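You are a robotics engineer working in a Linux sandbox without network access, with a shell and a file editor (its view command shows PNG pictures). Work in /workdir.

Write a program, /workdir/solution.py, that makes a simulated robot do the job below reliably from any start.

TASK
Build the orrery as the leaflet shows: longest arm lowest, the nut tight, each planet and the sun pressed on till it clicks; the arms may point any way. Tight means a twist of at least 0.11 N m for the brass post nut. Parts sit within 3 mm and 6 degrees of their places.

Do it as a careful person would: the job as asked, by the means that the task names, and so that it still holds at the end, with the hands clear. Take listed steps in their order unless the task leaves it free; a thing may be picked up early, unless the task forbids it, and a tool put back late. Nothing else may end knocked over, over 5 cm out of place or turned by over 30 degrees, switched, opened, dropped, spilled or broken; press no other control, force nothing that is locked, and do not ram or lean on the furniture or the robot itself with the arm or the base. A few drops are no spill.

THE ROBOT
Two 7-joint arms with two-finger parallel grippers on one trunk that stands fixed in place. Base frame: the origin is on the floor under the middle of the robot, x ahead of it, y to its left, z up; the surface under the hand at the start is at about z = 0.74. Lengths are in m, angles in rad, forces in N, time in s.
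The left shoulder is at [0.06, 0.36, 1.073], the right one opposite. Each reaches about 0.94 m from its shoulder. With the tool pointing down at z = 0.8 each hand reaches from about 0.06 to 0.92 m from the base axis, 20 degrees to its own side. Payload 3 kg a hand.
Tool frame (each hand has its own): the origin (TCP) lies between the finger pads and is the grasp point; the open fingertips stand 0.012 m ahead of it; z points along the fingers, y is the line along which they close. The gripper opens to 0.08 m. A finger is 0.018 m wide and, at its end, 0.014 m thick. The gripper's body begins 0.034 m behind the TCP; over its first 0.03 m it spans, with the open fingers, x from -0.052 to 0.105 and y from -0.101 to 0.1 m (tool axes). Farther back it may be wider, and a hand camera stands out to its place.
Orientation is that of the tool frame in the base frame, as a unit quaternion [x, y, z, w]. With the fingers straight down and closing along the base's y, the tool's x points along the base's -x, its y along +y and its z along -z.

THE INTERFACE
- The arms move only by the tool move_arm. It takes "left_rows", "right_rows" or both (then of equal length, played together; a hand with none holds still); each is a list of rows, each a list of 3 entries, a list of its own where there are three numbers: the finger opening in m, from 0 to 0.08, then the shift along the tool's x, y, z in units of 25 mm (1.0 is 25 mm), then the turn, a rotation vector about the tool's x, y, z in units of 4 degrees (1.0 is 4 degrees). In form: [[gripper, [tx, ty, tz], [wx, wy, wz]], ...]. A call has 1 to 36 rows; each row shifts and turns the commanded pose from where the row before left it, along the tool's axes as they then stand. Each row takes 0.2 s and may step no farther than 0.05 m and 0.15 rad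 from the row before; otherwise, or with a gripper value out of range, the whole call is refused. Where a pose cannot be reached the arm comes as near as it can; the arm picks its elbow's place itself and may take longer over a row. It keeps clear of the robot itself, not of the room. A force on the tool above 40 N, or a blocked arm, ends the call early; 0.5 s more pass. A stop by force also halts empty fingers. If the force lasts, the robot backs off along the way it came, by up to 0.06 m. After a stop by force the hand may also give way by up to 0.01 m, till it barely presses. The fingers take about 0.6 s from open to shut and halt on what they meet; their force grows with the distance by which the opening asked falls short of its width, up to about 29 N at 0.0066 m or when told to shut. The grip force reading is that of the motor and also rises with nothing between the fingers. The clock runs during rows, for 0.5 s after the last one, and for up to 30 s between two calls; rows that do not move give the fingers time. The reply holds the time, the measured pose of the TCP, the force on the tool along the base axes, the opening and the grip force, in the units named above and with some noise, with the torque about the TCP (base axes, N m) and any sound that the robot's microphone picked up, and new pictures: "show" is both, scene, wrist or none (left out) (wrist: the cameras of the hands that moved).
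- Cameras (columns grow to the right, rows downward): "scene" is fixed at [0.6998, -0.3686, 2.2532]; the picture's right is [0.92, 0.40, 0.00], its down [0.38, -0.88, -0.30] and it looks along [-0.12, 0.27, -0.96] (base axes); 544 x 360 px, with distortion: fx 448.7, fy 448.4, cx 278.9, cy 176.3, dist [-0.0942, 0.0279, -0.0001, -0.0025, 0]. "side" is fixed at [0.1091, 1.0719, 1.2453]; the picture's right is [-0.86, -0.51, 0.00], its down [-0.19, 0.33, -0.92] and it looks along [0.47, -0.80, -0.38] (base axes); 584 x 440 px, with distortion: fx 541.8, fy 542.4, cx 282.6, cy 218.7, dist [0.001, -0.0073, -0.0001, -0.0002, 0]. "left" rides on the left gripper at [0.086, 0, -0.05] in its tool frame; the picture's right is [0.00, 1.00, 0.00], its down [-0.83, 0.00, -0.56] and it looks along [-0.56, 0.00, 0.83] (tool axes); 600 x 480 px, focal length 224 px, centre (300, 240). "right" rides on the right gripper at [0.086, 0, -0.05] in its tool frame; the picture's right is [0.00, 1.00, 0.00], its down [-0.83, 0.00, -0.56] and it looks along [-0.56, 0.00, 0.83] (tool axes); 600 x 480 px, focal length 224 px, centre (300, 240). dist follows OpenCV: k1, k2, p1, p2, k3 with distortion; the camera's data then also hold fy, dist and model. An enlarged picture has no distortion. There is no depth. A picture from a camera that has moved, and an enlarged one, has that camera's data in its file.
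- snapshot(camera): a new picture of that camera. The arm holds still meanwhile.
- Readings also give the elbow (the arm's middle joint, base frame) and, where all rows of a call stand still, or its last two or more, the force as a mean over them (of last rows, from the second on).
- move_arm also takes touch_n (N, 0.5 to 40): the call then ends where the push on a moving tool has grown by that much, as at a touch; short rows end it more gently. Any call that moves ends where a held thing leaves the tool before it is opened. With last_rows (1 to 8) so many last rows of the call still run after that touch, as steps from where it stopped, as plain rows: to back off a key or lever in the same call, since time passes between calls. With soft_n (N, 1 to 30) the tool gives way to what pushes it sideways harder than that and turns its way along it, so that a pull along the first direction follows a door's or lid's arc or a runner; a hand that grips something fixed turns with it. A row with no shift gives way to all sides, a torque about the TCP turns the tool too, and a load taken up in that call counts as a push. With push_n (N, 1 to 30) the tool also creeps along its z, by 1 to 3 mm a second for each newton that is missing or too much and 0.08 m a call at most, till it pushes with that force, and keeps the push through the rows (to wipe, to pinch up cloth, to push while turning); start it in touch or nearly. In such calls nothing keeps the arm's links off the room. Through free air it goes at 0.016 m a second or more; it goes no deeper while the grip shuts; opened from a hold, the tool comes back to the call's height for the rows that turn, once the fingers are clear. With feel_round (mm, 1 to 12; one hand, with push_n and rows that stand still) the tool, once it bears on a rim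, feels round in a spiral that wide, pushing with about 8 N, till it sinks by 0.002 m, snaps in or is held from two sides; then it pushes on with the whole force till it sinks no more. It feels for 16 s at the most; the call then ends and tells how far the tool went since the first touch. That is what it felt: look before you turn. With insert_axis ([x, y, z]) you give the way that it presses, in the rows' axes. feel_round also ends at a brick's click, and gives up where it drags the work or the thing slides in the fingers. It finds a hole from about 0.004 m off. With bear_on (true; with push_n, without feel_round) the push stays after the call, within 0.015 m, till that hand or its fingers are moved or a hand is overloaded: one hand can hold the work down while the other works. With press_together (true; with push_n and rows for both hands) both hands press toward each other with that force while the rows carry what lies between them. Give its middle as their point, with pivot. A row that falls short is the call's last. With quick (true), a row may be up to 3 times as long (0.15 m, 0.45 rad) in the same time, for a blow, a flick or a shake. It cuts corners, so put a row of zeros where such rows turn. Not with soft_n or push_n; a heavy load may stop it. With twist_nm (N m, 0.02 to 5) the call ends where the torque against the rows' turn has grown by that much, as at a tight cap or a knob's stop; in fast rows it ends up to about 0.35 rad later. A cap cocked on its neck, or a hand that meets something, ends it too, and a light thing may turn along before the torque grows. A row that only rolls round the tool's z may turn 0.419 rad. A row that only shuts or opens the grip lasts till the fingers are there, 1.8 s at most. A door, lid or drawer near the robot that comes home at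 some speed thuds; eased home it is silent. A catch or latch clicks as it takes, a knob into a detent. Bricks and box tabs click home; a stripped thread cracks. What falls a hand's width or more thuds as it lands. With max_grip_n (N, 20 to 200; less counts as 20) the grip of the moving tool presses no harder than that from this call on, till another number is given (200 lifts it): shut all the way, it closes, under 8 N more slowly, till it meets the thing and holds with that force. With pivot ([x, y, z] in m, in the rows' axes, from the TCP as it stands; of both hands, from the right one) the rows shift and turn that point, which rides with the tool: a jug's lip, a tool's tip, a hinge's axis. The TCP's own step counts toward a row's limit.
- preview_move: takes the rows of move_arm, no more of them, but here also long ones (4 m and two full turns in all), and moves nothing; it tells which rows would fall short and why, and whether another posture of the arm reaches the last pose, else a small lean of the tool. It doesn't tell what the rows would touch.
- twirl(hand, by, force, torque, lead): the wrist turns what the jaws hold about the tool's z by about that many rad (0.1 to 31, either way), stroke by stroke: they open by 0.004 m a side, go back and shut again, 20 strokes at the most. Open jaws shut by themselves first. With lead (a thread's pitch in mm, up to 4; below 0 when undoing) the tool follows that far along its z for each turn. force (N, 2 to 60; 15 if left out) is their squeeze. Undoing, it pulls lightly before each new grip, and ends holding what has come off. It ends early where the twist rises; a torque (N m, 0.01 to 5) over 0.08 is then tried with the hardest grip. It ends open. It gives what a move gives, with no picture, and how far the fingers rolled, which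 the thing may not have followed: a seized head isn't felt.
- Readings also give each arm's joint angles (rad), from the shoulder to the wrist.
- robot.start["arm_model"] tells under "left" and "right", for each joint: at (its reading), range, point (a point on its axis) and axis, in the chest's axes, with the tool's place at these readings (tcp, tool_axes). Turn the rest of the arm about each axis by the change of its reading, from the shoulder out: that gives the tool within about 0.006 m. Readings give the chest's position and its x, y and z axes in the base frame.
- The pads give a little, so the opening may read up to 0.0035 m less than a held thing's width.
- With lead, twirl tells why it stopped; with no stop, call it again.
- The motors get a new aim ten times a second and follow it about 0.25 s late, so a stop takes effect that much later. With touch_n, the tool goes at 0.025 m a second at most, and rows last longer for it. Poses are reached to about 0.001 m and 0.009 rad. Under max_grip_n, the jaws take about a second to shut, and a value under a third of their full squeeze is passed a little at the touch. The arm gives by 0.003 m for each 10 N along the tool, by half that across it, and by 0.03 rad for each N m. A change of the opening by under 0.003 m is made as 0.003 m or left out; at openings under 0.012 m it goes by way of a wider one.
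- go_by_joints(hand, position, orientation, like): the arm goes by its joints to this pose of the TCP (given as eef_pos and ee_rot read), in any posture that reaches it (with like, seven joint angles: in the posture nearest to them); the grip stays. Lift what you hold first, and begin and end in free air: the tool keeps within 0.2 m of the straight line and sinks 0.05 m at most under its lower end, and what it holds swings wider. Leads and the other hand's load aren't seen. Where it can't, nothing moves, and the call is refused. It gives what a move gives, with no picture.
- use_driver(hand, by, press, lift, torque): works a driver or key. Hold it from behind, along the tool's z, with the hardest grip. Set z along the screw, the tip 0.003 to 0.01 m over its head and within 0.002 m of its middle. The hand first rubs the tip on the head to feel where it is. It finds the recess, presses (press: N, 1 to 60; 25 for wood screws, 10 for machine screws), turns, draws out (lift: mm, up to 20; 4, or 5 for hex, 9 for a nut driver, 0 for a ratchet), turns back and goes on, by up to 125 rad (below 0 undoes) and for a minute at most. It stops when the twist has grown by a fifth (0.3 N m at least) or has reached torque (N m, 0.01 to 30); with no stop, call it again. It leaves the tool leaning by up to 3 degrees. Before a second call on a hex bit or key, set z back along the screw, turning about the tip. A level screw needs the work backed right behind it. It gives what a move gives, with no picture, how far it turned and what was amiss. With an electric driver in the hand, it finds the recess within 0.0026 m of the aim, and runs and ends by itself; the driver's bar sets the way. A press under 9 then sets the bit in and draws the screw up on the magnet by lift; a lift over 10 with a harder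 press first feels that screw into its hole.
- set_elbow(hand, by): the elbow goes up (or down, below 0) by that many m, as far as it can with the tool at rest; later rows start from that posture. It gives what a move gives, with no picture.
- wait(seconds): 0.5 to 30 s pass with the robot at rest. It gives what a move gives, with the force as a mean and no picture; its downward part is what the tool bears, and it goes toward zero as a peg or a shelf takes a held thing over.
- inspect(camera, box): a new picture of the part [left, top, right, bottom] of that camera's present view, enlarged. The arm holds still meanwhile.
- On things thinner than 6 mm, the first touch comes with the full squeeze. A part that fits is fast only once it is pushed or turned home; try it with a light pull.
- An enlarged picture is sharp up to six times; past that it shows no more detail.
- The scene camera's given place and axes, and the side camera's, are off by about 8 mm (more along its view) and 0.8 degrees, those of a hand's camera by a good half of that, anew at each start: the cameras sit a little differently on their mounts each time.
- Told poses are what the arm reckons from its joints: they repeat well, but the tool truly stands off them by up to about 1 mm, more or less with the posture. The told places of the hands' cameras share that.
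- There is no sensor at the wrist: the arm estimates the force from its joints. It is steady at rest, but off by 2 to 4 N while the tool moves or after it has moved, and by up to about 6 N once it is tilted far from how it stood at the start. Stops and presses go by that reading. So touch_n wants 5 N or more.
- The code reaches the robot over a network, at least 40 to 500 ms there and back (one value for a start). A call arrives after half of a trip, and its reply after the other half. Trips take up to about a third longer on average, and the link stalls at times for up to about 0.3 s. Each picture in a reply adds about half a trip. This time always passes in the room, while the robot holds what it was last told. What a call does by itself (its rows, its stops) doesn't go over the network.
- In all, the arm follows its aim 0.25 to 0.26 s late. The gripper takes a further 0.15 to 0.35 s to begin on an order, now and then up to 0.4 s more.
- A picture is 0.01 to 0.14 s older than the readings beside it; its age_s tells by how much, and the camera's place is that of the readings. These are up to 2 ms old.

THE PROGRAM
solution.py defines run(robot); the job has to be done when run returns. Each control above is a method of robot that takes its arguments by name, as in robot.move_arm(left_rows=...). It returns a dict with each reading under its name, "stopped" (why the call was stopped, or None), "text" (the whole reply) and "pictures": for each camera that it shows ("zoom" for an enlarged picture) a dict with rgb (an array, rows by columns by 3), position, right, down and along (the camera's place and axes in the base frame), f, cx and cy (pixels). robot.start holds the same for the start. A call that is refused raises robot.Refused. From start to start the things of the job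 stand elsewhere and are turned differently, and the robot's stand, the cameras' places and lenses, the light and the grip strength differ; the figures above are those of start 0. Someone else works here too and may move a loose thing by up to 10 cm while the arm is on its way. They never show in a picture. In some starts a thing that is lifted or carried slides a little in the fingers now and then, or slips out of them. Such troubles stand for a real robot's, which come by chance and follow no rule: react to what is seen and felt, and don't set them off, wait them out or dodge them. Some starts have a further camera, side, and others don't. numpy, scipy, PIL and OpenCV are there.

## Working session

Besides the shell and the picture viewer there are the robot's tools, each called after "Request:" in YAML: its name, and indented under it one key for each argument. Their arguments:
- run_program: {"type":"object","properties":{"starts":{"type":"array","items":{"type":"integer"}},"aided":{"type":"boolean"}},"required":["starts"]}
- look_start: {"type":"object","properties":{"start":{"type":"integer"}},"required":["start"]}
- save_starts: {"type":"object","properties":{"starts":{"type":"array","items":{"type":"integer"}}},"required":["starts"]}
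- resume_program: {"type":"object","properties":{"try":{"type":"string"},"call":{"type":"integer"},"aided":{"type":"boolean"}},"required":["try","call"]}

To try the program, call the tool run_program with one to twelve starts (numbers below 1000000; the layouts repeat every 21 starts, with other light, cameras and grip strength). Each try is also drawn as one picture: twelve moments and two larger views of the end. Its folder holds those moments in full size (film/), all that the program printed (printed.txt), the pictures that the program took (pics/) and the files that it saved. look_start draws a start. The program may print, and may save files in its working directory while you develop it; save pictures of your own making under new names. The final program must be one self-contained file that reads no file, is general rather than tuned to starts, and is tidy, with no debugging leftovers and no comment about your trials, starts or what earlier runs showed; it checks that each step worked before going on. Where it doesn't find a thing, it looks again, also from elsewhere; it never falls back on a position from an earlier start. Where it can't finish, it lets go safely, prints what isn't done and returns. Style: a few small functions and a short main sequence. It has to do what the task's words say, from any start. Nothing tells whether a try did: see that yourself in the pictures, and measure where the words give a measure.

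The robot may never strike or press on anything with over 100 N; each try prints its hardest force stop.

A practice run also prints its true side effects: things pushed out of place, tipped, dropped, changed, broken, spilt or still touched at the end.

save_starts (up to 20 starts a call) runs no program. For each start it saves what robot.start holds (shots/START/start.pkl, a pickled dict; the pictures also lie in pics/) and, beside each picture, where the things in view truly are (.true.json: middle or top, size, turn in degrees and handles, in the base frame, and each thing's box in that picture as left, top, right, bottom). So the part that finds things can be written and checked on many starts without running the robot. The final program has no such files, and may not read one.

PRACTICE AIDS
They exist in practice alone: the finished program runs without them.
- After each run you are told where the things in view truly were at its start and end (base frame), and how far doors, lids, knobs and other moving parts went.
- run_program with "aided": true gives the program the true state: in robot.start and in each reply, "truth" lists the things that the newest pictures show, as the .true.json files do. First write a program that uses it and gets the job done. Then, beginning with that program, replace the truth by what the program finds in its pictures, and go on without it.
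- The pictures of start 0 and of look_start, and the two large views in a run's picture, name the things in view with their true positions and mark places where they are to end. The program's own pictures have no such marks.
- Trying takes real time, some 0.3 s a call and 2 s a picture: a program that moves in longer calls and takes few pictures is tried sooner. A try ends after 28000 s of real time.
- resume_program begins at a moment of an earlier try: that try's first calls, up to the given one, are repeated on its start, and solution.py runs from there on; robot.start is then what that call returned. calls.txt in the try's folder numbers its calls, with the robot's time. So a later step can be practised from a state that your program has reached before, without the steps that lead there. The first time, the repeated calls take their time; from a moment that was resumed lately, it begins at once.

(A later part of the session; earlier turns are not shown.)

```bash
cd /workdir && cat src/60_planning.py
```

```text
# ---------------------------------------------------------------- planning

def handle(part):
    """Where the fingers take a part, in its own frame, and how wide it is there."""
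    if part.kind == "arm":
        return part.solids[-1].centre, 2 * part.solids[-1].half[0]
    return 0.021 * UP * (part.kind == "nut"), 2 * part.bounds.half[0]


def handles(part):
    """The handle, then the other places at which a nut or an arm can be taken; each with whether that is end to end."""
    point, width = handle(part)
    others = [(height * UP, width, False) for height in (0.011, 0.03, 0.002) if part.kind == "nut"]
    if part.kind == "arm":
        others = [(point - down * UP, 0.006, False) for down in np.arange(0.018, point[2] - 0.014, 0.014)]
        others.append((part.solids[0].centre, HUB_HEIGHT, True))
    return [(point, width, False), *others]


def pinched(part, poses, opening):
    """How wide the part is in the path of the closing fingers, in each of the tool's poses."""
    beads = part.beads[norm(carried(part.pose, part.beads[:, :3]) - place(poses[0]), axis=1) < 0.05]
    x, y, z, r = np.moveaxis(beads_at(inv(poses) @ part.pose, beads), -1, 0)
    met = (abs(x) < 0.009 + 0.7 * r) & (z < 0.0116 + 0.7 * r) & (abs(y) - r < opening / 2)
    return 2 * ((abs(y) + r) * met).max(-1)


def grips(world, part, point, width, endwise, opening, fine):
    """Tool poses in which the fingers can close on that point of the part without scraping the floor, and their costs."""
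    centre, bar, pole = carried(part.pose, point), part.pose[:3, 0], axis(part.pose)
    yaws, pitches, rolls = grid(np.arange(0, 360, 5 if fine else 15), np.arange(-63, 46, 9) if fine else np.arange(-33, 34, 11),
                                [0, -9, 9] if fine and part.kind in ("planet", "sun") else [0])
    R = tool(yaws + heading(pole if abs(pole[2]) < 0.7 else bar), pitches) @ spin(rolls, [1, 0, 0])
    if part.kind not in ("planet", "sun"):
        along = (R[..., 1] @ pole)[:, None] * pole
        square = unit(along if endwise else R[..., 1] - along)
        R = (swing(R[..., 1], square) @ R)[angle(R[..., 1], square) < 14.5]
    k, aside = grid(np.arange(len(R)), np.linspace(-0.006, 0.006, 7) if fine else [0])
    R, centres = R[k], centre + aside[:, None] * R[k, :, 0]
    across = np.linspace(width / 2, opening / 2 + 0.016, 4)
    tips = carried(pose(centres, R), np.column_stack(grid([-0.009, 0.009], [*across, *-across], [0.0116])))
    lift = np.maximum((world.floor(tips) + 0.0013 - tips[..., 2]).max(1), 0.0025)
    poses = pose(centres + lift[:, None] * UP, R)
    (x, y, z), (beside, _, ahead) = (pole @ R).T, carried(inv(poses), centre).T
    costs = abs(np.degrees(np.arctan2(-x, -z)) - LEANS[part.kind]) / 20 + 6 * abs(y) + lift / 0.005 + abs(aside) / 0.002
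    if part.kind == "arm":
        costs += (90 - abs(90 - angle(R[..., 1], bar))) / 15
    good = np.flatnonzero((abs(beside) < 0.007) & (ahead < (0.012 if part.kind == "ring" else 0.0105)))
    good = good[pinched(part, poses[good], opening) < width + 0.002] if len(good) else good
    return poses[good], costs[good] + 300 * norm(point - handle(part)[0])


def way_out(world, part):
    """The shortest slide that takes the part from under the arms on the post, nil as a rule; None if there is none."""
    others, rises = world.things(part), np.arange(0.008, 0.13, 0.005)[:, None] * UP
    arms = [thing for thing in others if thing.kind == "arm" and thing.fitted]
    if gaps_at(shifted(part.pose, rises), part.beads, arms).min() > 0.002:
        return np.zeros(3)
    lengths, ways = grid([0.02, 0.04, 0.06, 0.09, 0.13], YAWS)
    for slide in lengths[:, None] * toward(ways):
        along = shifted(part.pose, np.linspace(0 * slide, slide, 26) + SKIM * UP)
        if gaps_at(shifted(part.pose, slide + rises), part.beads, arms).min() > 0.006:
            if gaps_at(along, part.beads, others).min() > 0.0005:
                return slide
    return None


def picks(world, part, things, fine=False):
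    """The ways to pick the part up from among the things, as hand, pose and opening; the best first."""
    found, others, slide = [], [thing for thing in things if thing is not part], way_out(world, part)
    if slide is None:
        return []
    for grip, (spare, penalty) in product(handles(part)[:None if fine else 1], [(0.016, 0), (0.009, 2)][fine:]):
        opening = grip[1] + spare
        poses, costs = grips(world, part, *grip, opening, fine)
        margin = gaps_at(shifted(poses, 0.005 * UP), gripper(opening).beads, others, 0.006)
        costs = costs + penalty + (0.006 - margin) / 0.001 + world.jitter(len(costs))
        best = np.argsort(np.where(margin > 0, costs, np.inf))[:min(400, (margin > 0).sum())]
        for rank, hand in enumerate(world.nearest_hands(place(part.pose)) if len(best) else []):
            gaps = hand.check_way(poses[best], HOVER * UP, opening, things + hand.other.parked, 0.0003)[1]
            for start, way in ((SKIM * UP, slide), (SKIM * UP + slide, HOVER * UP)) * int(slide.any()):
                gaps = np.minimum(gaps, hand.check_way(shifted(poses[best], start), way, opening, others, 0.0003)[1])
            found += [(costs[k] + 0.3 * rank, hand, poses[k], opening) for k in best[gaps > 0.0003]]
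    return [choice[1:] for choice in sorted(found, key=lambda choice: choice[0])]


def choose_pick(world, part, plans):
    """The best way to pick the part up that lets the first plan work, or else the next; None if there is none."""
    for fine in (False, True):
        choices = picks(world, part, world.things(), fine)
        for plan in plans:
            tried = set()
            for hand, T, opening in choices:
                grasp = inv(T) @ part.pose
                sort = hand, *np.round(6 * axes(grasp)[:, 0 if part.kind == "arm" else 2]), round(6 * grasp[0, 2])
                if sort not in tried and len(tried) < 24 and plan(world, hand, part, grasp):
                    return hand, T, opening
                tried.add(sort)
    return None


def plan_stroke(world, part, way):
    """The hand and the first and last pose of the best stroke with which shut fingers push the part that way; else None."""
    others, middle, radius = world.things(part), carried(part.pose, part.solids[0].centre), part.solids[0].half[0]
    turned, pitches, lows, aside, back = grid(YAWS[::3], [-58, -44, -22, 0, 22, 44], [0.002, 0.011],
                                              [0, -0.006, 0.006], [0.019, 0.032])
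    R = tool(heading(way) + turned, pitches)
    heights = world.floor(middle[None]) + lows + abs(R[:, 2]) @ [0.009, 0, 0.0116]
    middles = pose(middle * [1, 1, 0] + heights[:, None] * UP + aside[:, None] * np.cross(UP, unit(way)), R)
    starts, ends = shifted(middles, -(radius + back)[:, None] * unit(way)), shifted(middles, way - (radius + 0.012) * unit(way))
    costs = 100 * lows + 80 * abs(aside) + 20 * back + abs(pitches) / 40 + turned % 90 / 45 + world.jitter(len(R))
    costs[gaps_at(middles, gripper(0).beads, [part]) > -0.002] = np.inf
    for T in (starts, ends):
        costs += 0.002 / np.maximum(gaps_at(T, gripper(0).beads, others + [part] * (T is starts)) - 0.001, 1e-9)
    for k, hand in product(np.array_split(np.argsort(costs)[:min((costs < 100).sum(), 90)], 3), world.nearest_hands(middle)):
        if len(k):
            gaps = np.minimum(hand.check_way(starts[k], HOVER * UP, 0, world.things() + hand.other.parked, 0.001)[1],
                              hand.check_way(ends[k], place(starts[k]) - place(ends[k]), 0, others, 0.001)[1])
            for best in k[gaps > 0.001]:
                return hand, starts[best], ends[best]
    return None


def plan_nudge(world, part):
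    """The stroke that pushes the part farthest into the open, with the most ways to pick it up; None if there is none."""
    others, options = world.things(part), []
    fixed, radii = [thing for thing in others if thing.fitted or thing.name not in ORDER], np.array([0.015, 0.03, 0.06, 0.1])
    for way in toward(YAWS):
        path = shifted(part.pose, np.arange(0.005, 0.046, 0.005)[:, None] * way + 0.003 * UP)
        free = np.cumprod((gaps_at(path, part.beads, fixed) > -0.002) & (place(path)[:, 0] > world.corner[0] + 0.03)).sum()
        stroke = free > 2 and plan_stroke(world, part, 0.005 * free * way)
        if stroke:
            funnel = np.column_stack([place(path[free - 1]) + radii[:, None] * UP, radii])[:, None]
            room, ways = (clearance(funnel, others, 0.0) / radii).sum(), picks(world, part.at(path[free - 1]), others)
            options.append((10 * room + min(len(ways), 30) + (1 + world.setbacks) * world.random.random(), stroke))
    return max(options, key=lambda option: option[0])[1] if options else None


def plan_swivel(world, arm, by):
    """The hand and the arc on which its shut fingers push an arm round the post by so many degrees; None if there is none."""
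    moving, top, options = world.riders(arm), carried(arm.pose, socket_top(arm)), []
    pushed, fixed = [p for p in moving if p.name in arm.name], world.things(*moving)
    sweep, loose = world.round_post(np.linspace(0, by, 60)), [t for t in fixed if not t.fitted and t is not world.stand]
    if min(gaps_at(sweep @ part.pose, part.beads, loose).min() for part in moving) < 0.002:
        return None
    backs = -np.sign(by) * np.degrees(np.arange(0, 0.06, 0.001) / socket_top(arm)[0])
    for turned, pitch in product((0, 90, 180, -90), (0, 20, -20, 40, -40)):
        middle = pose(top + 0.004 * UP, tool(heading(arm.pose[:3, 0]) + turned, pitch))
        gaps = gaps_at(world.round_post(backs) @ middle, gripper(0).beads, pushed)
        touch, start = backs[(gaps > 0).argmax()], backs[(gaps > 0.008).argmax()]
        arc, rest = world.round_post(np.linspace(start, by + touch, 30)) @ middle, [p for p in moving if p not in pushed]
        beside = gaps_at(world.round_post(touch)[None] @ middle, gripper(0).beads, rest)[0]
        for hand in world.hands if beside > 0.002 else []:
            q, gaps = hand.check_way(arc[::-4], HOVER * UP, 0, fixed + hand.other.parked, 0.002)
            gap = min(gaps.min(), beside, hand.check_way(arc[:1], HOVER * UP, 0, world.things(), 0.002)[1][0])
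            if gap > 0.002 and abs(np.diff(q, axis=0)).max() < 0.8:
                options.append((0.01 / gap + abs(pitch) / 40 + 0.5 * (turned % 180 > 0) + world.jitter(1)[0], hand, arc))
    return min(options, key=lambda option: option[0])[1:] if options else None


def fouls(world, part, grasp):
    """Whether a fingertip would land on the socket's rim before the planet is home."""
    rim = world.joint(part).tip + PIN_LENGTH * UP + 0.0055 * toward(YAWS)
    return part.kind == "planet" and gripper(handle(part)[1] - 0.0015).at(inv(grasp)).gap(rim).min() < 0.0003


def seatings(world, hand, part, grasp, things):
    """Tool poses that put the part on its seat, with their postures and costs."""
    turns = np.array([0, 5, -5, 10, -10, 18, -18]) if part.kind == "arm" else YAWS
    seats, opening = world.seat(part) @ pose(np.zeros(3), spin(turns)), handle(part)[1] + RELEASE
    goals, joint = seats @ inv(grasp), world.joint(part)
    way = (joint.depth + 0.025) * UP
    q, gaps = hand.check_way(goals, way, opening, things, 0.0015)
    gaps = np.minimum(gaps, hand.check_way(goals, -RETREAT * axis(goals), opening, things, 0.0015)[1])
    if part.kind == "arm":
        bar = part.beads[part.beads[:, 0] > 0.03]
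        for rise in np.linspace(0.003 * UP, way, 12):
            gaps = np.minimum(gaps, gaps_at(shifted(seats, rise), bar, things))
    eyes, others = carried(goals, CAMERA_AT) + joint.depth * UP, [thing for thing in things if thing is not joint.base]
    hidden = sum(~in_sight(eyes, world.mouth(part) + aside, others) for aside in 0.008 * toward(YAWS[::4]))
    costs = 0.01 / np.maximum(gaps, 1e-4) + abs(turns) / 3 * (part.kind == "arm") + 0.5 * hidden + world.jitter(len(gaps))
    return goals[gaps > 0.0015], q[gaps > 0.0015], costs[gaps > 0.0015]


def holds(world, helper, arm, things):
    """Tool poses in which the helper can take the arm by its rod, with their postures and costs; the best first."""
    yaws, pitches, depths = grid(YAWS, [-100, -90, -82, 35, 45], [0.024, 0.032])
    poses = pose(carried(arm.pose, socket_top(arm) - depths[:, None] * UP), swing(UP, axis(arm.pose)) @ tool(yaws, pitches))
    q, gaps = helper.check_way(poses, -RETREAT * axis(poses), ROD_OPENING, things, 0.002)
    others = [thing for thing in things if thing is not arm]
    margin = gaps_at(poses, gripper(ROD_OPENING).beads, others)
    costs = 0.01 / np.maximum(np.minimum(margin, 3 * gaps), 1e-4) + 0.5 * (pitches > 0) + world.jitter(len(gaps))
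    order = [k for k in np.argsort(costs) if gaps[k] > 0.002]
    return list(zip(poses[order], q[order], costs[order]))


def watchpoints(world, hand, part, goal, besides):
    """Where the other hand can watch from, among these things, while the part comes down till the tool is at the goal."""
    way = shifted(goal, np.array([[0], [world.joint(part).depth + LEAD_IN]]) * UP)
    bodies = [thing for q in hand.linkage.solve(way)[0] for thing in hand.body(q, handle(part)[1] + RELEASE)]
    return hand.other.viewpoints(world.mouth(part), 25, 0.2, besides + bodies, unlike=carried(goal, CAMERA_AT))


def plan_watched(world, hand, part, grasp):
    """The tool's best pose with the part on its seat that both hands' cameras can watch, and no hold; else None."""
    things = world.things(part)
    tip = carried(inv(pose(CAMERA_AT, CAMERA_AXES)) @ grasp, world.joint(part).tip)
    if fouls(world, part, grasp) or (abs(tip[:2]) > tip[2] * np.array([1.27, 0.95])).any():
        return None
    goals, q, costs = seatings(world, hand, part, grasp, things + hand.other.parked)
    for goal in goals[np.argsort(costs + abs(q - hand.joints).max(1) / 4)[:6]]:
        lifted = part.at(shifted(goal, (world.joint(part).depth + LEAD_IN) * UP) @ grasp)
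        for _ in watchpoints(world, hand, part, goal, things + [lifted]):
            return goal, None
    return None


def plan_steadied(world, hand, part, grasp):
    """The best pair of a planet's seating and the other hand's hold on its arm, both cameras seeing the socket; else None."""
    if fouls(world, part, grasp):
        return None
    things, width, plans = world.things(part), handle(part)[1], []
    goals, _, costs = seatings(world, hand, part, grasp, things)
    mouth, eyes = world.mouth(part) + 0.004 * UP, carried(goals, CAMERA_AT) + 0.011 * UP
    for hold, posture, cost in holds(world, hand.other, world.joint(part).base, things)[:30] if len(goals) else []:
        helper, (eye, near) = hand.other.body(posture, ROD_OPENING), carried(hold, [CAMERA_AT - RETREAT * UP, CAMERA_AT])
        helper.append(helper[1].at(hold @ pose(-RETREAT * UP)))
        gaps = hand.check_way(goals, 0.035 * UP, width + RELEASE, helper, 0.005)[1]
        for k in np.flatnonzero(gaps > 0.005):
            over, apart = shifted(goals[k], 0.011 * UP), abs(90 - angle(eye - mouth, eyes[k] - mouth))
            both = [*things, helper[-1], gripper(width).at(over), part.at(shifted(world.seat(part), 0.011 * UP))]
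            *seen, seen_near = in_sight(np.array([eye, eyes[k], near]), mouth, both, 0.004)
            if apart < 55 and all(seen):
                plans.append((cost + costs[k] + 0.02 / gaps[k] + (apart / 35) ** 2 - 2 * seen_near, goals[k], hold))
        if len(plans) > 20:
            break
    return min(plans, key=lambda plan: plan[0])[1:] if plans else None


def fit_plans(part, attempt):
    """How the part may be put on: a planet with its arm steadied, later also without, the sooner the shorter that is."""
    if part.kind != "planet":
        return [plan_watched]
    length = PLANETS[part.name][1]
    return [plan_steadied] + [plan_watched] * (attempt >= (0 if length < 0.05 else 1 if length < 0.1 else 4))


def free_spots(world, part):
    """Level places, within both hands' reach if may be, that lie far from all else and from the orrery to be."""
    spots = world.corner + np.column_stack(grid(np.arange(0.07, 0.37, 0.03), np.arange(0.2, 1.15, 0.03), [0]))
    spots[:, 2] = world.floor(spots)
    level = (world.floor(spots[:, None] + 0.035 * toward(YAWS)) == spots[:, 2:]).all(1) & ~world.under_arms(spots)
    things = [t for t in world.things() + world.ghosts() if t is not part and t.kind not in ("room", "tray")]
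    things += [Thing("posts", "tray", tray.solids[1:], tray.pose) for tray in world.props[:2]]
    columns = spots[:, None] + np.arange(0.01, 0.17, 0.02)[:, None] * UP
    room = clearance(np.concatenate([columns, 0 * columns[..., :1]], 2), things, 0.12)
    costs = 0.2 / np.maximum(room, 1e-3) + 4 * np.maximum(abs(spots[:, 1]) - 0.2, 0) + world.jitter(len(room))
    return spots[level][np.argsort(costs[level])[:14]]


def plan_rest(world, hand, part, grasp):
    """A tool pose that sets the part down on a free spot, as upright as it can rest; None if there is none."""
    pitches, opening = np.arange(-75, 61, 1.5), handle(part)[1] + RELEASE
    leans, load = pose(np.zeros(3), tool(0 * pitches, pitches)), beads_at(grasp, part.beads)
    part_low, hand_low = ((beads_at(leans, beads) @ [0, 0, 1, -1]).min(1) for beads in (load, gripper(opening).beads))
    height = np.maximum(0.0005 - part_low, 0.0025 - hand_low)
    ups, resting = axes(leans @ grasp)[:, 2, None], np.array([R[2] for R, _ in rests(part)])
    tilts = angle(resting, UP)
    off = angle(ups, resting) if part.kind == "arm" else abs(angle(ups, UP) - tilts)
    topples = (off > 4 + tilts / 8) & (part.kind == "arm")
    costs = (off + 0.3 * tilts + 500 * topples).min(1) + 1000 * (height + part_low > 0.005)
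    things = world.things(part)
    spots = free_spots(world, part)
    for k in np.argsort(costs)[:24:4]:
        spot, yaws = grid(np.arange(len(spots)), YAWS)
        goals = pose(spots[spot] + height[k] * UP, tool(yaws, pitches[k] + 0 * yaws))
        q, gaps = hand.check_way(goals, HOVER * UP, opening, things + hand.other.parked, 0.0005)
        gaps = np.minimum(gaps, hand.check(shifted(goals, -RETREAT * axis(goals)), opening, things)[1])
        beads = beads_at(goals, load)
        level = np.ptp(world.floor(beads[..., :3]), axis=1) == 0
        clear = clearance(beads + [0, 0, 0.008, 0], things + world.ghosts(), 0.008) > 0.006
        good = np.flatnonzero((gaps > 0.0005) & level & clear)
        if len(good) and costs[k] < 500:
            return goals[good[(spot / 3 + abs(q - hand.joints).max(1))[good].argmin()]], None
    return None
```

```bash
cd /workdir && cat src/70_steps.py src/90_main.py
```

```text
# ---------------------------------------------------------------- taking and setting down

def pick(world, hand, part, goal, opening):
    """Comes down over the part, takes it, draws it from under the arms if need be, and lifts it."""
    width, slide = pinched(part, goal[None], opening)[0], way_out(world, part)
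    hand.other.park()
    hand.grip(opening)
    hand.travel(shifted(goal, HOVER * UP))
    hand.move(goal, touch_n=9)
    if place(hand.pose)[2] < place(goal)[2] + 0.003:
        hand.grip(0)
    if not max(width - 0.007, 0.002) < hand.width < width + 0.004:
        hand.grip(opening)
        hand.move(shifted(goal, HOVER * UP))
        raise Failed(f"the fingers did not get the {part.name}")
    grasp = inv(hand.pose) @ part.pose
    hand.held, hand.grasp, part.clicked = part, shifted(grasp, -place(inv(hand.pose) @ goal) * [0, 1, 0]), False
    on_post = norm(place(part.pose)[:2] - place(world.stand.pose)[:2]) < 0.008
    rise = max(HOVER, on_post * (TABLE_Z + POST_HEIGHT + 0.01 - place(part.pose)[2]))
    for step in [SKIM * UP, slide] * int(slide.any()) + [rise * UP]:
        if hand.move(shifted(hand.aim, step), touch_n=12):
            hand.move(shifted(hand.aim, (place(goal) - place(hand.aim)) * UP), touch_n=9)
            hand.let_go()
            raise Failed(f"the {part.name} is caught")


def poise(hand, start):
    """Comes down to the start of a stroke with shut fingers; tells whether it got there."""
    hand.other.park()
    hand.grip(0)
    hand.travel(shifted(start, HOVER * UP))
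    return not hand.move(start, touch_n=9)


def nudge(world, part):
    """Pushes a part on the table a little way into the open."""
    plan = place(part.pose)[2] < TABLE_Z + 0.04 and plan_nudge(world, part)
    if not plan:
        raise NoWay(f"no hand gets at the {part.name}")
    hand, start, end = plan
    if poise(hand, start):
        hand.move(end, 0.015, touch_n=9)
        hand.move(start, 0.04)
    hand.move(shifted(start, HOVER * UP))
    part.pose = shifted(part.pose, 0.015 * unit(place(end) - place(start)))


def swivel(world, arm, by):
    """Pushes an arm round the post by so many degrees, and those above it go along; tells whether there was a way to."""
    plan = plan_swivel(world, arm, by)
    if plan:
        hand, arc = plan
        if poise(hand, arc[0]):
            hand.play(arc[1:], touch_n=9)
            hand.move(world.round_post(-np.sign(by) * np.degrees(0.006 / socket_top(arm)[0])) @ hand.aim, 0.02)
            for part in world.riders(arm):
                part.pose = world.round_post(by) @ part.pose
        hand.move(shifted(hand.aim, HOVER * UP), 0.05)
        review(world)
    return bool(plan)


def uncover(world, part):
    """Swivels the fan of arms off a part that lies under it or close by, farther after setbacks; tells whether it did."""
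    lowest = world.parts[ORDER[0]]
    way = carried(inv(lowest.pose), place(part.pose))
    side, apart = np.copysign(1, way[1]), abs(heading(way))
    if not lowest.fitted or norm(way[:2]) > 0.27 or apart > 110:
        return False
    wishes = [wish for wish in (80 + 20 * min(world.setbacks // 2, 2), 80, 65, 50, -60) if apart + 12 < abs(wish)]
    return any(swivel(world, lowest, side * (apart - wish)) for wish in dict.fromkeys(wishes))


def align(world):
    """Swivels back the arms that have turned away from where both hands get at them."""
    for arm in (world.parts[name] for name in ORDER[:len(PLANETS)] if world.parts[name].fitted):
        for _ in range(3):
            off = heading((inv(arm.pose) @ world.seat(arm))[:3, 0])
            if abs(off) < (20 if world.setbacks < 2 else 8) or not any(swivel(world, arm, by) for by in (off, off / 2)):
                break


def fetch(world, part, plans):
    """Finds the part and picks it up so that one of the plans works; gives the hand."""
    for _ in range(4):
        find(world, part)
        choice = choose_pick(world, part, plans)
        if choice:
            pick(world, choice[0], part, *choice[1:])
            return choice[0]
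        if not uncover(world, part):
            nudge(world, part)
    raise NoWay(f"no hand can pick up the {part.name}")


def lay_down(world, hand):
    """Sets the held part down on a free spot."""
    hand.other.park()
    plan = plan_rest(world, hand, hand.held, hand.grasp)
    if not plan:
        raise NoWay(f"there is no place to set the {hand.held.name} down")
    hand.travel(shifted(plan[0], HOVER * UP))
    hand.move(plan[0], touch_n=9)
    hand.let_go()


def clear_site(world):
    """Moves aside the loose parts that the parts to come would shut in or knock against."""
    for part in (world.parts[name] for name in ORDER):
        ghosts, built = world.ghosts(part), [thing for thing in world.things() if thing.fitted or thing.name not in ORDER]
        if part.fitted or part.pose is None or not ghosts:
            continue
        gap = gaps_at(shifted(part.pose, np.arange(0, 0.13, 0.005)[:, None] * UP), part.beads, ghosts, 0.12).min()
        if gap < 0.008 or gap < 0.12 and not picks(world, part, built + ghosts):
            with suppress(NoWay):
                lay_down(world, fetch(world, part, [plan_rest]))
                find(world, part)


# ---------------------------------------------------------------- putting together

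def show_hole(world, hand):
    """Looks at the held sun from three sides till its hole is seen; if it is not, it lies under a finger."""
    sun = hand.held
    for yaw, pitch in ((0, None), (90, -90), (-90, 0)):
        if pitch is not None:
            x, y, z, turned = grid([0.2, 0.12], [0.2, 0.1, 0.3], [0.2, 0.25, 0.3], [0, 15, -15])
            spots = np.column_stack([world.corner[0] + x, hand.sign * y, TABLE_Z + z])
            hand.other.park()
            hand.travel_to_one(hand.roomy(pose(spots, tool(hand.sign * yaw + turned, pitch + 0 * z))))
            hand.other.face(place(sun.pose), 10, 0.17, yaw=90 * hand.sign)
        T = find_hole(sun, (hand if pitch is None else hand.other).look(place(sun.pose), 0.08))
        if T is not None:
            hand.grasp = pose(place(hand.grasp), axes(inv(hand.pose) @ T))
            return
    hand.grasp = pose(place(hand.grasp), spin(90, [1, 0, 0]))


def find_held(part, views, others):
    """The held part's pose: about as it was thought to be, unless one turned in the fingers fits clearly better."""
    if part.kind == "planet":
        midway = shifted(part.pose, -place(inv(views[0].tool) @ part.pose)[1] * views[0].tool[:3, 1])
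        return find_peg(part.at(midway), views, others, held=True)[0]
    grip, evidence = handle(part)[0], Evidence(part, views, others)
    swings = [spin(np.arange(-180, 180, 6) * (part.kind != "sun"), views[0].tool[:3, 1])]
    swings += [spin(np.arange(-15, 15, 0.7), part.pose[:3, 1])] * (part.kind == "arm")
    seeds = [pose(carried(part.pose, grip) - R @ axes(part.pose) @ grip, R @ axes(part.pose)) for R in swings]
    fits = []
    for T, bonus in ((part.pose, 0.05), (best_fit(part, views, evidence, [part.pose[None], *seeds], grip, others)[0], 0)):
        T = locate(Patch(part.at(T), np.zeros(3), spread=(2, 2, 2)), views, others, 2)
        T, mark = polish(Patch(part.at(T), grip), views, evidence, others, 0.001)
        fits.append((mark + bonus, T))
    return max(fits, key=lambda fit: fit[0])[1]


def find_both(world, part, base, views, others):
    """Finds the held part and what it goes onto, making the cameras agree on the clearer one; gives the latter's match."""
    if base.thing is not world.stand:
        match = register(base, views, others + [part], world.anchor)
        part.pose = find_held(part, views, others + [base.thing])
        return match
    part.pose = find_held(part, views, others + [base.thing])
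    register(Patch(part, np.zeros(3), 0.05, (2, 2, 2, 0.5, 0.5, 0.5)), views, others + [base.thing], part.pose)
    base.thing.pose = locate(replace(base, thing=base.thing.at(world.anchor)), views, others + [part], 1)
    return refine([base], views, others + [part], 0.0005)[1]


def watch(world, hand, afresh=False):
    """Measures the held part and what it goes onto with both hands' cameras, afresh or from what they last showed."""
    part, joint, doubt = hand.held, world.joint(hand.held), 1 if afresh else 0.4
    mouth = carried(joint.seat, joint.tip + joint.depth * UP)
    middle = (carried(joint.base.pose, mouth) + carried(part.pose, joint.tip)) / 2
    views = [eye.look(middle, 0.045 + max(2 * handle(part)[1], 0.03)) for eye in (hand, hand.other)]
    part.pose, others, told = views[0].tool @ hand.grasp, world.covers(part, joint.base), views[1].eye
    spread = [2, 2, 2, 2, 2, 0.1] if part.kind in ("planet", "ring") else [2.5, 2.5, 1.8, 0.1, 0.1, 0.1]
    base = Patch(joint.base, mouth, 0.06, doubt * np.array(spread))
    held = Patch(part, handle(part)[0], spread=[2 * doubt ** 2] * 6)
    if not afresh:
        views[1].eye = told + world.skew
        joint.base.pose = locate(base, views, others + [part])
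    elif find_both(world, part, base, views, others) < world.eased(0.37):
        raise Failed(f"the {joint.base.name} is not where it was")
    for slack in (0.001, 0.0005):
        (part.pose, joint.base.pose), match = refine([held, base], views, others + [part, joint.base], slack, 0.001 * doubt ** 2)
    hand.grasp, world.skew = inv(views[0].tool) @ part.pose, views[1].eye - told
    if match < world.eased(0.48):
        raise Failed(f"the {part.name} cannot be made out in the fingers")


def offset(world, part):
    """The part's seat, turned as the part is; how far its leading point is from its place, and how far it leans."""
    seat, tip = world.seat(part), world.joint(part).tip
    seat = pose(place(seat), swing(axis(part.pose), axis(seat)) @ axes(part.pose))
    return seat, carried(inv(seat), carried(part.pose, tip)) - tip, angle(axis(part.pose), axis(seat))


def line_up(world, hand, bias=np.zeros(3)):
    """Brings the held part to just over what it goes onto; gives the tool's pose with the part on its seat.

    It comes from above and from one side each time, so that the joints' friction always acts alike."""
    part, depth = hand.held, world.joint(hand.held).depth
    aside = 0.002 * unit(np.cross(place(hand.pose) - hand.linkage.points[0], UP))
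    for k in range(8):
        seat, miss, lean = offset(world, part)
        if norm((miss - bias)[:2]) < 0.0003 + 0.00006 * k and lean < 2 + 0.3 * k and miss[2] < depth + 0.005:
            return shifted(hand.aim, -miss[2] * axis(seat))
        aim = bias + 0.35 * (miss - bias) * [1, 1, 0] * (k > 0 and norm((miss - bias)[:2]) < 0.0012)
        high, low = (seat @ pose(aim + (depth + gap) * UP) @ inv(part.pose) @ hand.aim for gap in (0.011, 0.0022))
        things = [thing for thing in hand.obstacles() if thing is not world.joint(part).base]
        if lean > 25 or hand.check(np.array([high, low]), hand.width, things)[1].min() < -0.002:
            raise NoWay(f"the {part.name} has turned too far in the fingers")
        hand.move(shifted(high, aside), 0.04)
        hand.move(low, 0.012)
        watch(world, hand, afresh=k == 4)
    raise Failed(f"the {part.name} cannot be lined up")


def lower(world, hand, height):
    """Lowers the held part to that height over its seat and sees that it got there; gives the tool's pose on the seat."""
    part = hand.held
    for bias in np.array([[0.5, 0, 0], [1, 0, 0], [0.3, 0.6, 0], [0.3, -0.6, 0]]) / 1000:
        home = line_up(world, hand, bias * (part.kind == "arm"))
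        over, goal = hand.aim, shifted(home, height * UP)
        hand.move(goal, 0.015, touch_n=9)
        watch(world, hand, afresh=True)
        if abs(offset(world, part)[1][2] - height) < 0.003 and place(hand.pose)[2] < place(goal)[2] + 0.002:
            return home
        hand.move(shifted(over, 0.006 * UP), 0.03)
        watch(world, hand, afresh=True)
    raise Failed(f"the {part.name} does not slide on")


def slide_on(world, hand):
    """Slides an arm down the post, first past the shoulder below the thread, where its hub may catch."""
    home = lower(world, hand, world.joint(hand.held).depth - (POST_HEIGHT - SHOULDER_HEIGHT) - 0.008)
    hand.move(shifted(home, -0.008 * socket_top(hand.held)[0] * UP), touch_n=10)


def set_on(world, hand):
    """Lowers the nut onto the start of the thread, or the ring to just over Saturn's flange."""
    lower(world, hand, 0.008 if hand.held.kind == "nut" else 0.001)


def press_on(world, hand):
    """Presses the sun or a planet on till it clicks, giving way to the side; harder after each setback."""
    part, home = hand.held, line_up(world, hand)
    up, rest, world.told = axis(world.seat(part)), hand.force, ""
    most = min(26 + 3 * world.setbacks, 32)
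    for height in np.arange(world.joint(part).depth, -0.02, -0.0015):
        hand.move(shifted(home, height * up), 0.012)
        part.clicked, push = "snap" in world.told, (hand.force - rest) @ up
        if part.clicked:
            return hand.move(home, 0.02)
        if push > most:
            break
        home = shifted(home, 0.0001 * (hand.force - rest - push * up) * (push > 4))
    raise Failed(f"the {part.name} did not click")


def face_rod(world, helper, arm, hold):
    """Brings the helper's open fingers before the arm's rod; gives the pose in which they are round it."""
    within, ready = inv(arm.pose) @ hold, shifted(hold, -RETREAT * axis(hold))
    postures = np.linspace(helper.joints, helper.linkage.solve(ready[None])[0][0], 8)[4:]
    helper.other.park([thing for q in postures for thing in helper.body(q)])
    helper.grip(ROD_OPENING)
    helper.travel(ready)
    measure_arm(world, arm, [helper.look(carried(arm.pose, socket_top(arm) - 0.03 * UP), 0.13)], 12)
    return arm.pose @ within


def steady(world, hand, hold):
    """Lines the planet up, then has the other hand take its arm by the rod, so that it cannot give way."""
    helper = hand.other
    line_up(world, hand)
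    for back in (0.02, 0):
        helper.move(shifted(hold, -back * axis(hold)), 0.03)
    helper.grip(0)
    if not 0.002 < helper.width < 0.012:
        raise Failed(f"the fingers did not get the {hand.held.name} arm")
    watch(world, hand)


def put_on(world, hand, goal, hold):
    """Carries the held part to the orrery and puts it on, while the other hand watches or steadies the arm."""
    part, joint, helper = hand.held, world.joint(hand.held), hand.other
    above = shifted(goal, (joint.depth + LEAD_IN) * UP)
    if hold is None:
        helper.park()
        hand.travel(above)
        helper.travel_to_one(watchpoints(world, hand, part, goal, world.things()))
    else:
        hold = face_rod(world, helper, joint.base, hold)
        hand.travel(above)
    try:
        world.anchor = joint.base.pose
        watch(world, hand, afresh=True)
        if hold is not None:
            steady(world, hand, hold)
        {"arm": slide_on, "nut": set_on, "ring": set_on}.get(part.kind, press_on)(world, hand)
        hand.let_go()
    except Failed:
        hand.move(shifted(hand.aim, (place(above) - place(hand.aim))[2] * UP), 0.03)
        raise
    finally:
        if hold is not None and norm(place(helper.aim) - place(hold)) < 0.03:
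            helper.let_go()


def tighten(world, nut):
    """Takes the nut from straight above and turns it down till it is tight."""
    point = carried(nut.pose, (NUT_HEIGHT - 0.002) * UP)
    poses, opening = pose(point, tool(YAWS)), handle(nut)[1] + 0.008
    options = [(gap + 0.001 * world.jitter(1)[0] - 0.002 * abs(q[6]), hand, T) for hand in world.hands
               for T, q, gap in zip(poses, *hand.check_way(poses, HOVER * UP, opening, world.things(), 0.001)) if gap > 0.001]
    if not options:
        raise NoWay("no hand gets at the nut")
    _, hand, goal = max(options, key=lambda option: option[0])
    hand.other.park()
    hand.grip(opening)
    hand.travel(shifted(goal, 0.035 * UP))
    top = Patch(nut, NUT_HEIGHT * UP, spread=(2, 2, 0.1, 0.5, 0.5, 0.1))
    (nut.pose,), _ = refine([top], [hand.look(point, 0.08)], world.covers(nut), 0.003)
    goal = pose(carried(nut.pose, (NUT_HEIGHT - 0.002) * UP), axes(goal))
    hand.move(shifted(goal, 0.02 * UP), 0.04)
    hand.move(goal, 0.015, touch_n=9)
    tight = 0
    for _ in range(6):
        if tight < 2:
            world.told = ""
            hand.call("twirl", hand=hand.side, by=20, force=20, torque=TORQUE, lead=1.5)
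            tight += "rose to the torque" in world.told
    hand.aim = hand.pose
    hand.grip(opening)
    hand.move(shifted(hand.aim, HOVER * UP), 0.05)
    if tight < 2:
        raise Failed("the nut did not come tight")


def height_over_seat(world, part):
    """Looks from two sides how high the part stands over its seat; infinite where it is not there or not in line."""
    joint = world.joint(part)
    views = two_looks(world, carried(world.seat(part), part.bounds.centre), 2 * norm(part.bounds.half) + 0.06, 25, 35)
    others = world.covers(part, joint.base)
    if part.kind in ("planet", "ring"):
        base = Patch(joint.base, place(joint.seat), 0.06, (2, 2, 2, 2, 2, 0.1))
        joint.base.pose = locate(base, views, others + [part.at(world.seat(part))])
        (joint.base.pose,), _ = refine([base], views, others + [part.at(world.seat(part))], 0.0005)
    turns = spin(np.arange(-45, 46, 1.5)) @ spin(2, [0, 1, 0]) if part.kind == "arm" else np.eye(3)[None]
    rises = np.arange(0, joint.depth + 0.002, 0.002)[:, None, None] * UP
    seeds, evidence = world.seat(part) @ pose(rises, turns).reshape(-1, 4, 4), Evidence(part, views)
    count = 1 if part.kind == "planet" else None
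    patch = Patch(part.at(seeds[evidence.score(seeds, count).argmax()]), np.zeros(3), spread=(1.5, 1.5, 2, 2, 2, 2))
    patch.thing.pose = locate(patch, views, others + [joint.base])
    for slack in (0.003 * (part.kind == "arm"), 0):
        (patch.thing.pose,), match = refine([patch], views, others + [joint.base], slack)
    mark = 0.5 * match + 0.7 * evidence.score(patch.thing.pose[None], count)[0] + 0.2 * part.clicked
    if mark < LIKELY:
        return np.inf
    part.pose = patch.thing.pose
    _, miss, lean = offset(world, part)
    return miss[2] if part.clicked or norm(miss[:2]) < 0.004 and lean < (5 if part.kind == "ring" else 10) else np.inf


def seated(world, part):
    """Looks whether a part that was let go at the orrery is in its place; the nut is turned tight first."""
    if part.pose is None or norm(place(part.pose) - place(world.seat(part))) > 0.15 or place(part.pose)[2] < TABLE_Z + 0.03:
        return False
    review(world)
    height = height_over_seat(world, part)
    if part.clicked and height > 0.0035:
        world.note(f"the {part.name} has clicked but is not seen in its place")
        review(world)
        height = height_over_seat(world, part)
    if part.kind == "nut" and height < 0.0105:
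        tighten(world, part)
        review(world)
        if not 0.002 > height_over_seat(world, part):
            raise Failed("the nut is not down on the post")
        return True
    return height < (0.0035 if part.kind == "arm" or part.clicked else 0.0022 if part.kind == "ring" else 0.001)


# ---------------------------------------------------------------- the job

def mount(world, hand, plans):
    """Puts the held part on, or sets it down where the next go has a better chance."""
    for _ in range(3):
        if hand.held.kind == "sun":
            show_hole(world, hand)
        plan = next(filter(None, (plan(world, hand, hand.held, hand.grasp) for plan in plans)), None)
        if not plan:
            break
        try:
            return put_on(world, hand, *plan)
        except Failed as trouble:
            if not hand.held:
                raise
            world.note(trouble)
            review(world)
    lay_down(world, hand)


def build(world, part):
    """Goes at a part till it is seen to sit on its seat."""
    world.setbacks = misses = 0
    for attempt in range(18):
        world.setbacks, plans = max(world.setbacks, attempt - 2), fit_plans(part, attempt)
        if attempt % 6 == 0:
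            world.dead_ends.clear()
        try:
            hand = next((hand for hand in world.hands if hand.held), None)
            if hand and hand.held is not part:
                lay_down(world, hand)
            elif hand:
                mount(world, hand, plans)
            elif seated(world, part):
                part.fitted = True
                return
            else:
                if part.kind == "arm":
                    clear_site(world)
                if part.pose is None or not world.under_arms(place(part.pose)):
                    align(world)
                mount(world, fetch(world, part, plans + [plan_rest]), plans)
        except Failed as trouble:
            misses += isinstance(trouble, Missing)
            if misses > 2:
                raise
            world.note(trouble)
    raise Failed(f"the {part.name} would not go on")


def withdraw(world):
    """Sets down what is still held and takes both hands clear."""
    for hand in world.hands:
        with suppress(Failed):
            if hand.held:
                lay_down(world, hand)
        with suppress(Failed):
            hand.park()


def prepare(world):
    """Takes stock, from other viewpoints again where something was not seen."""
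    for _ in range(2):
        try:
            return take_stock(world)
        except Failed as trouble:
            world.note(trouble)
    take_stock(world)


def run(robot):
    world = World(robot)
    try:
        prepare(world)
        for name in ORDER:
            build(world, world.parts[name])
        print("The orrery is built.")
    except Exception as trouble:
        print(f"Stopped: {trouble}. Not done: {', '.join(name for name in ORDER if not world.parts[name].fitted)}.")
    withdraw(world)
```

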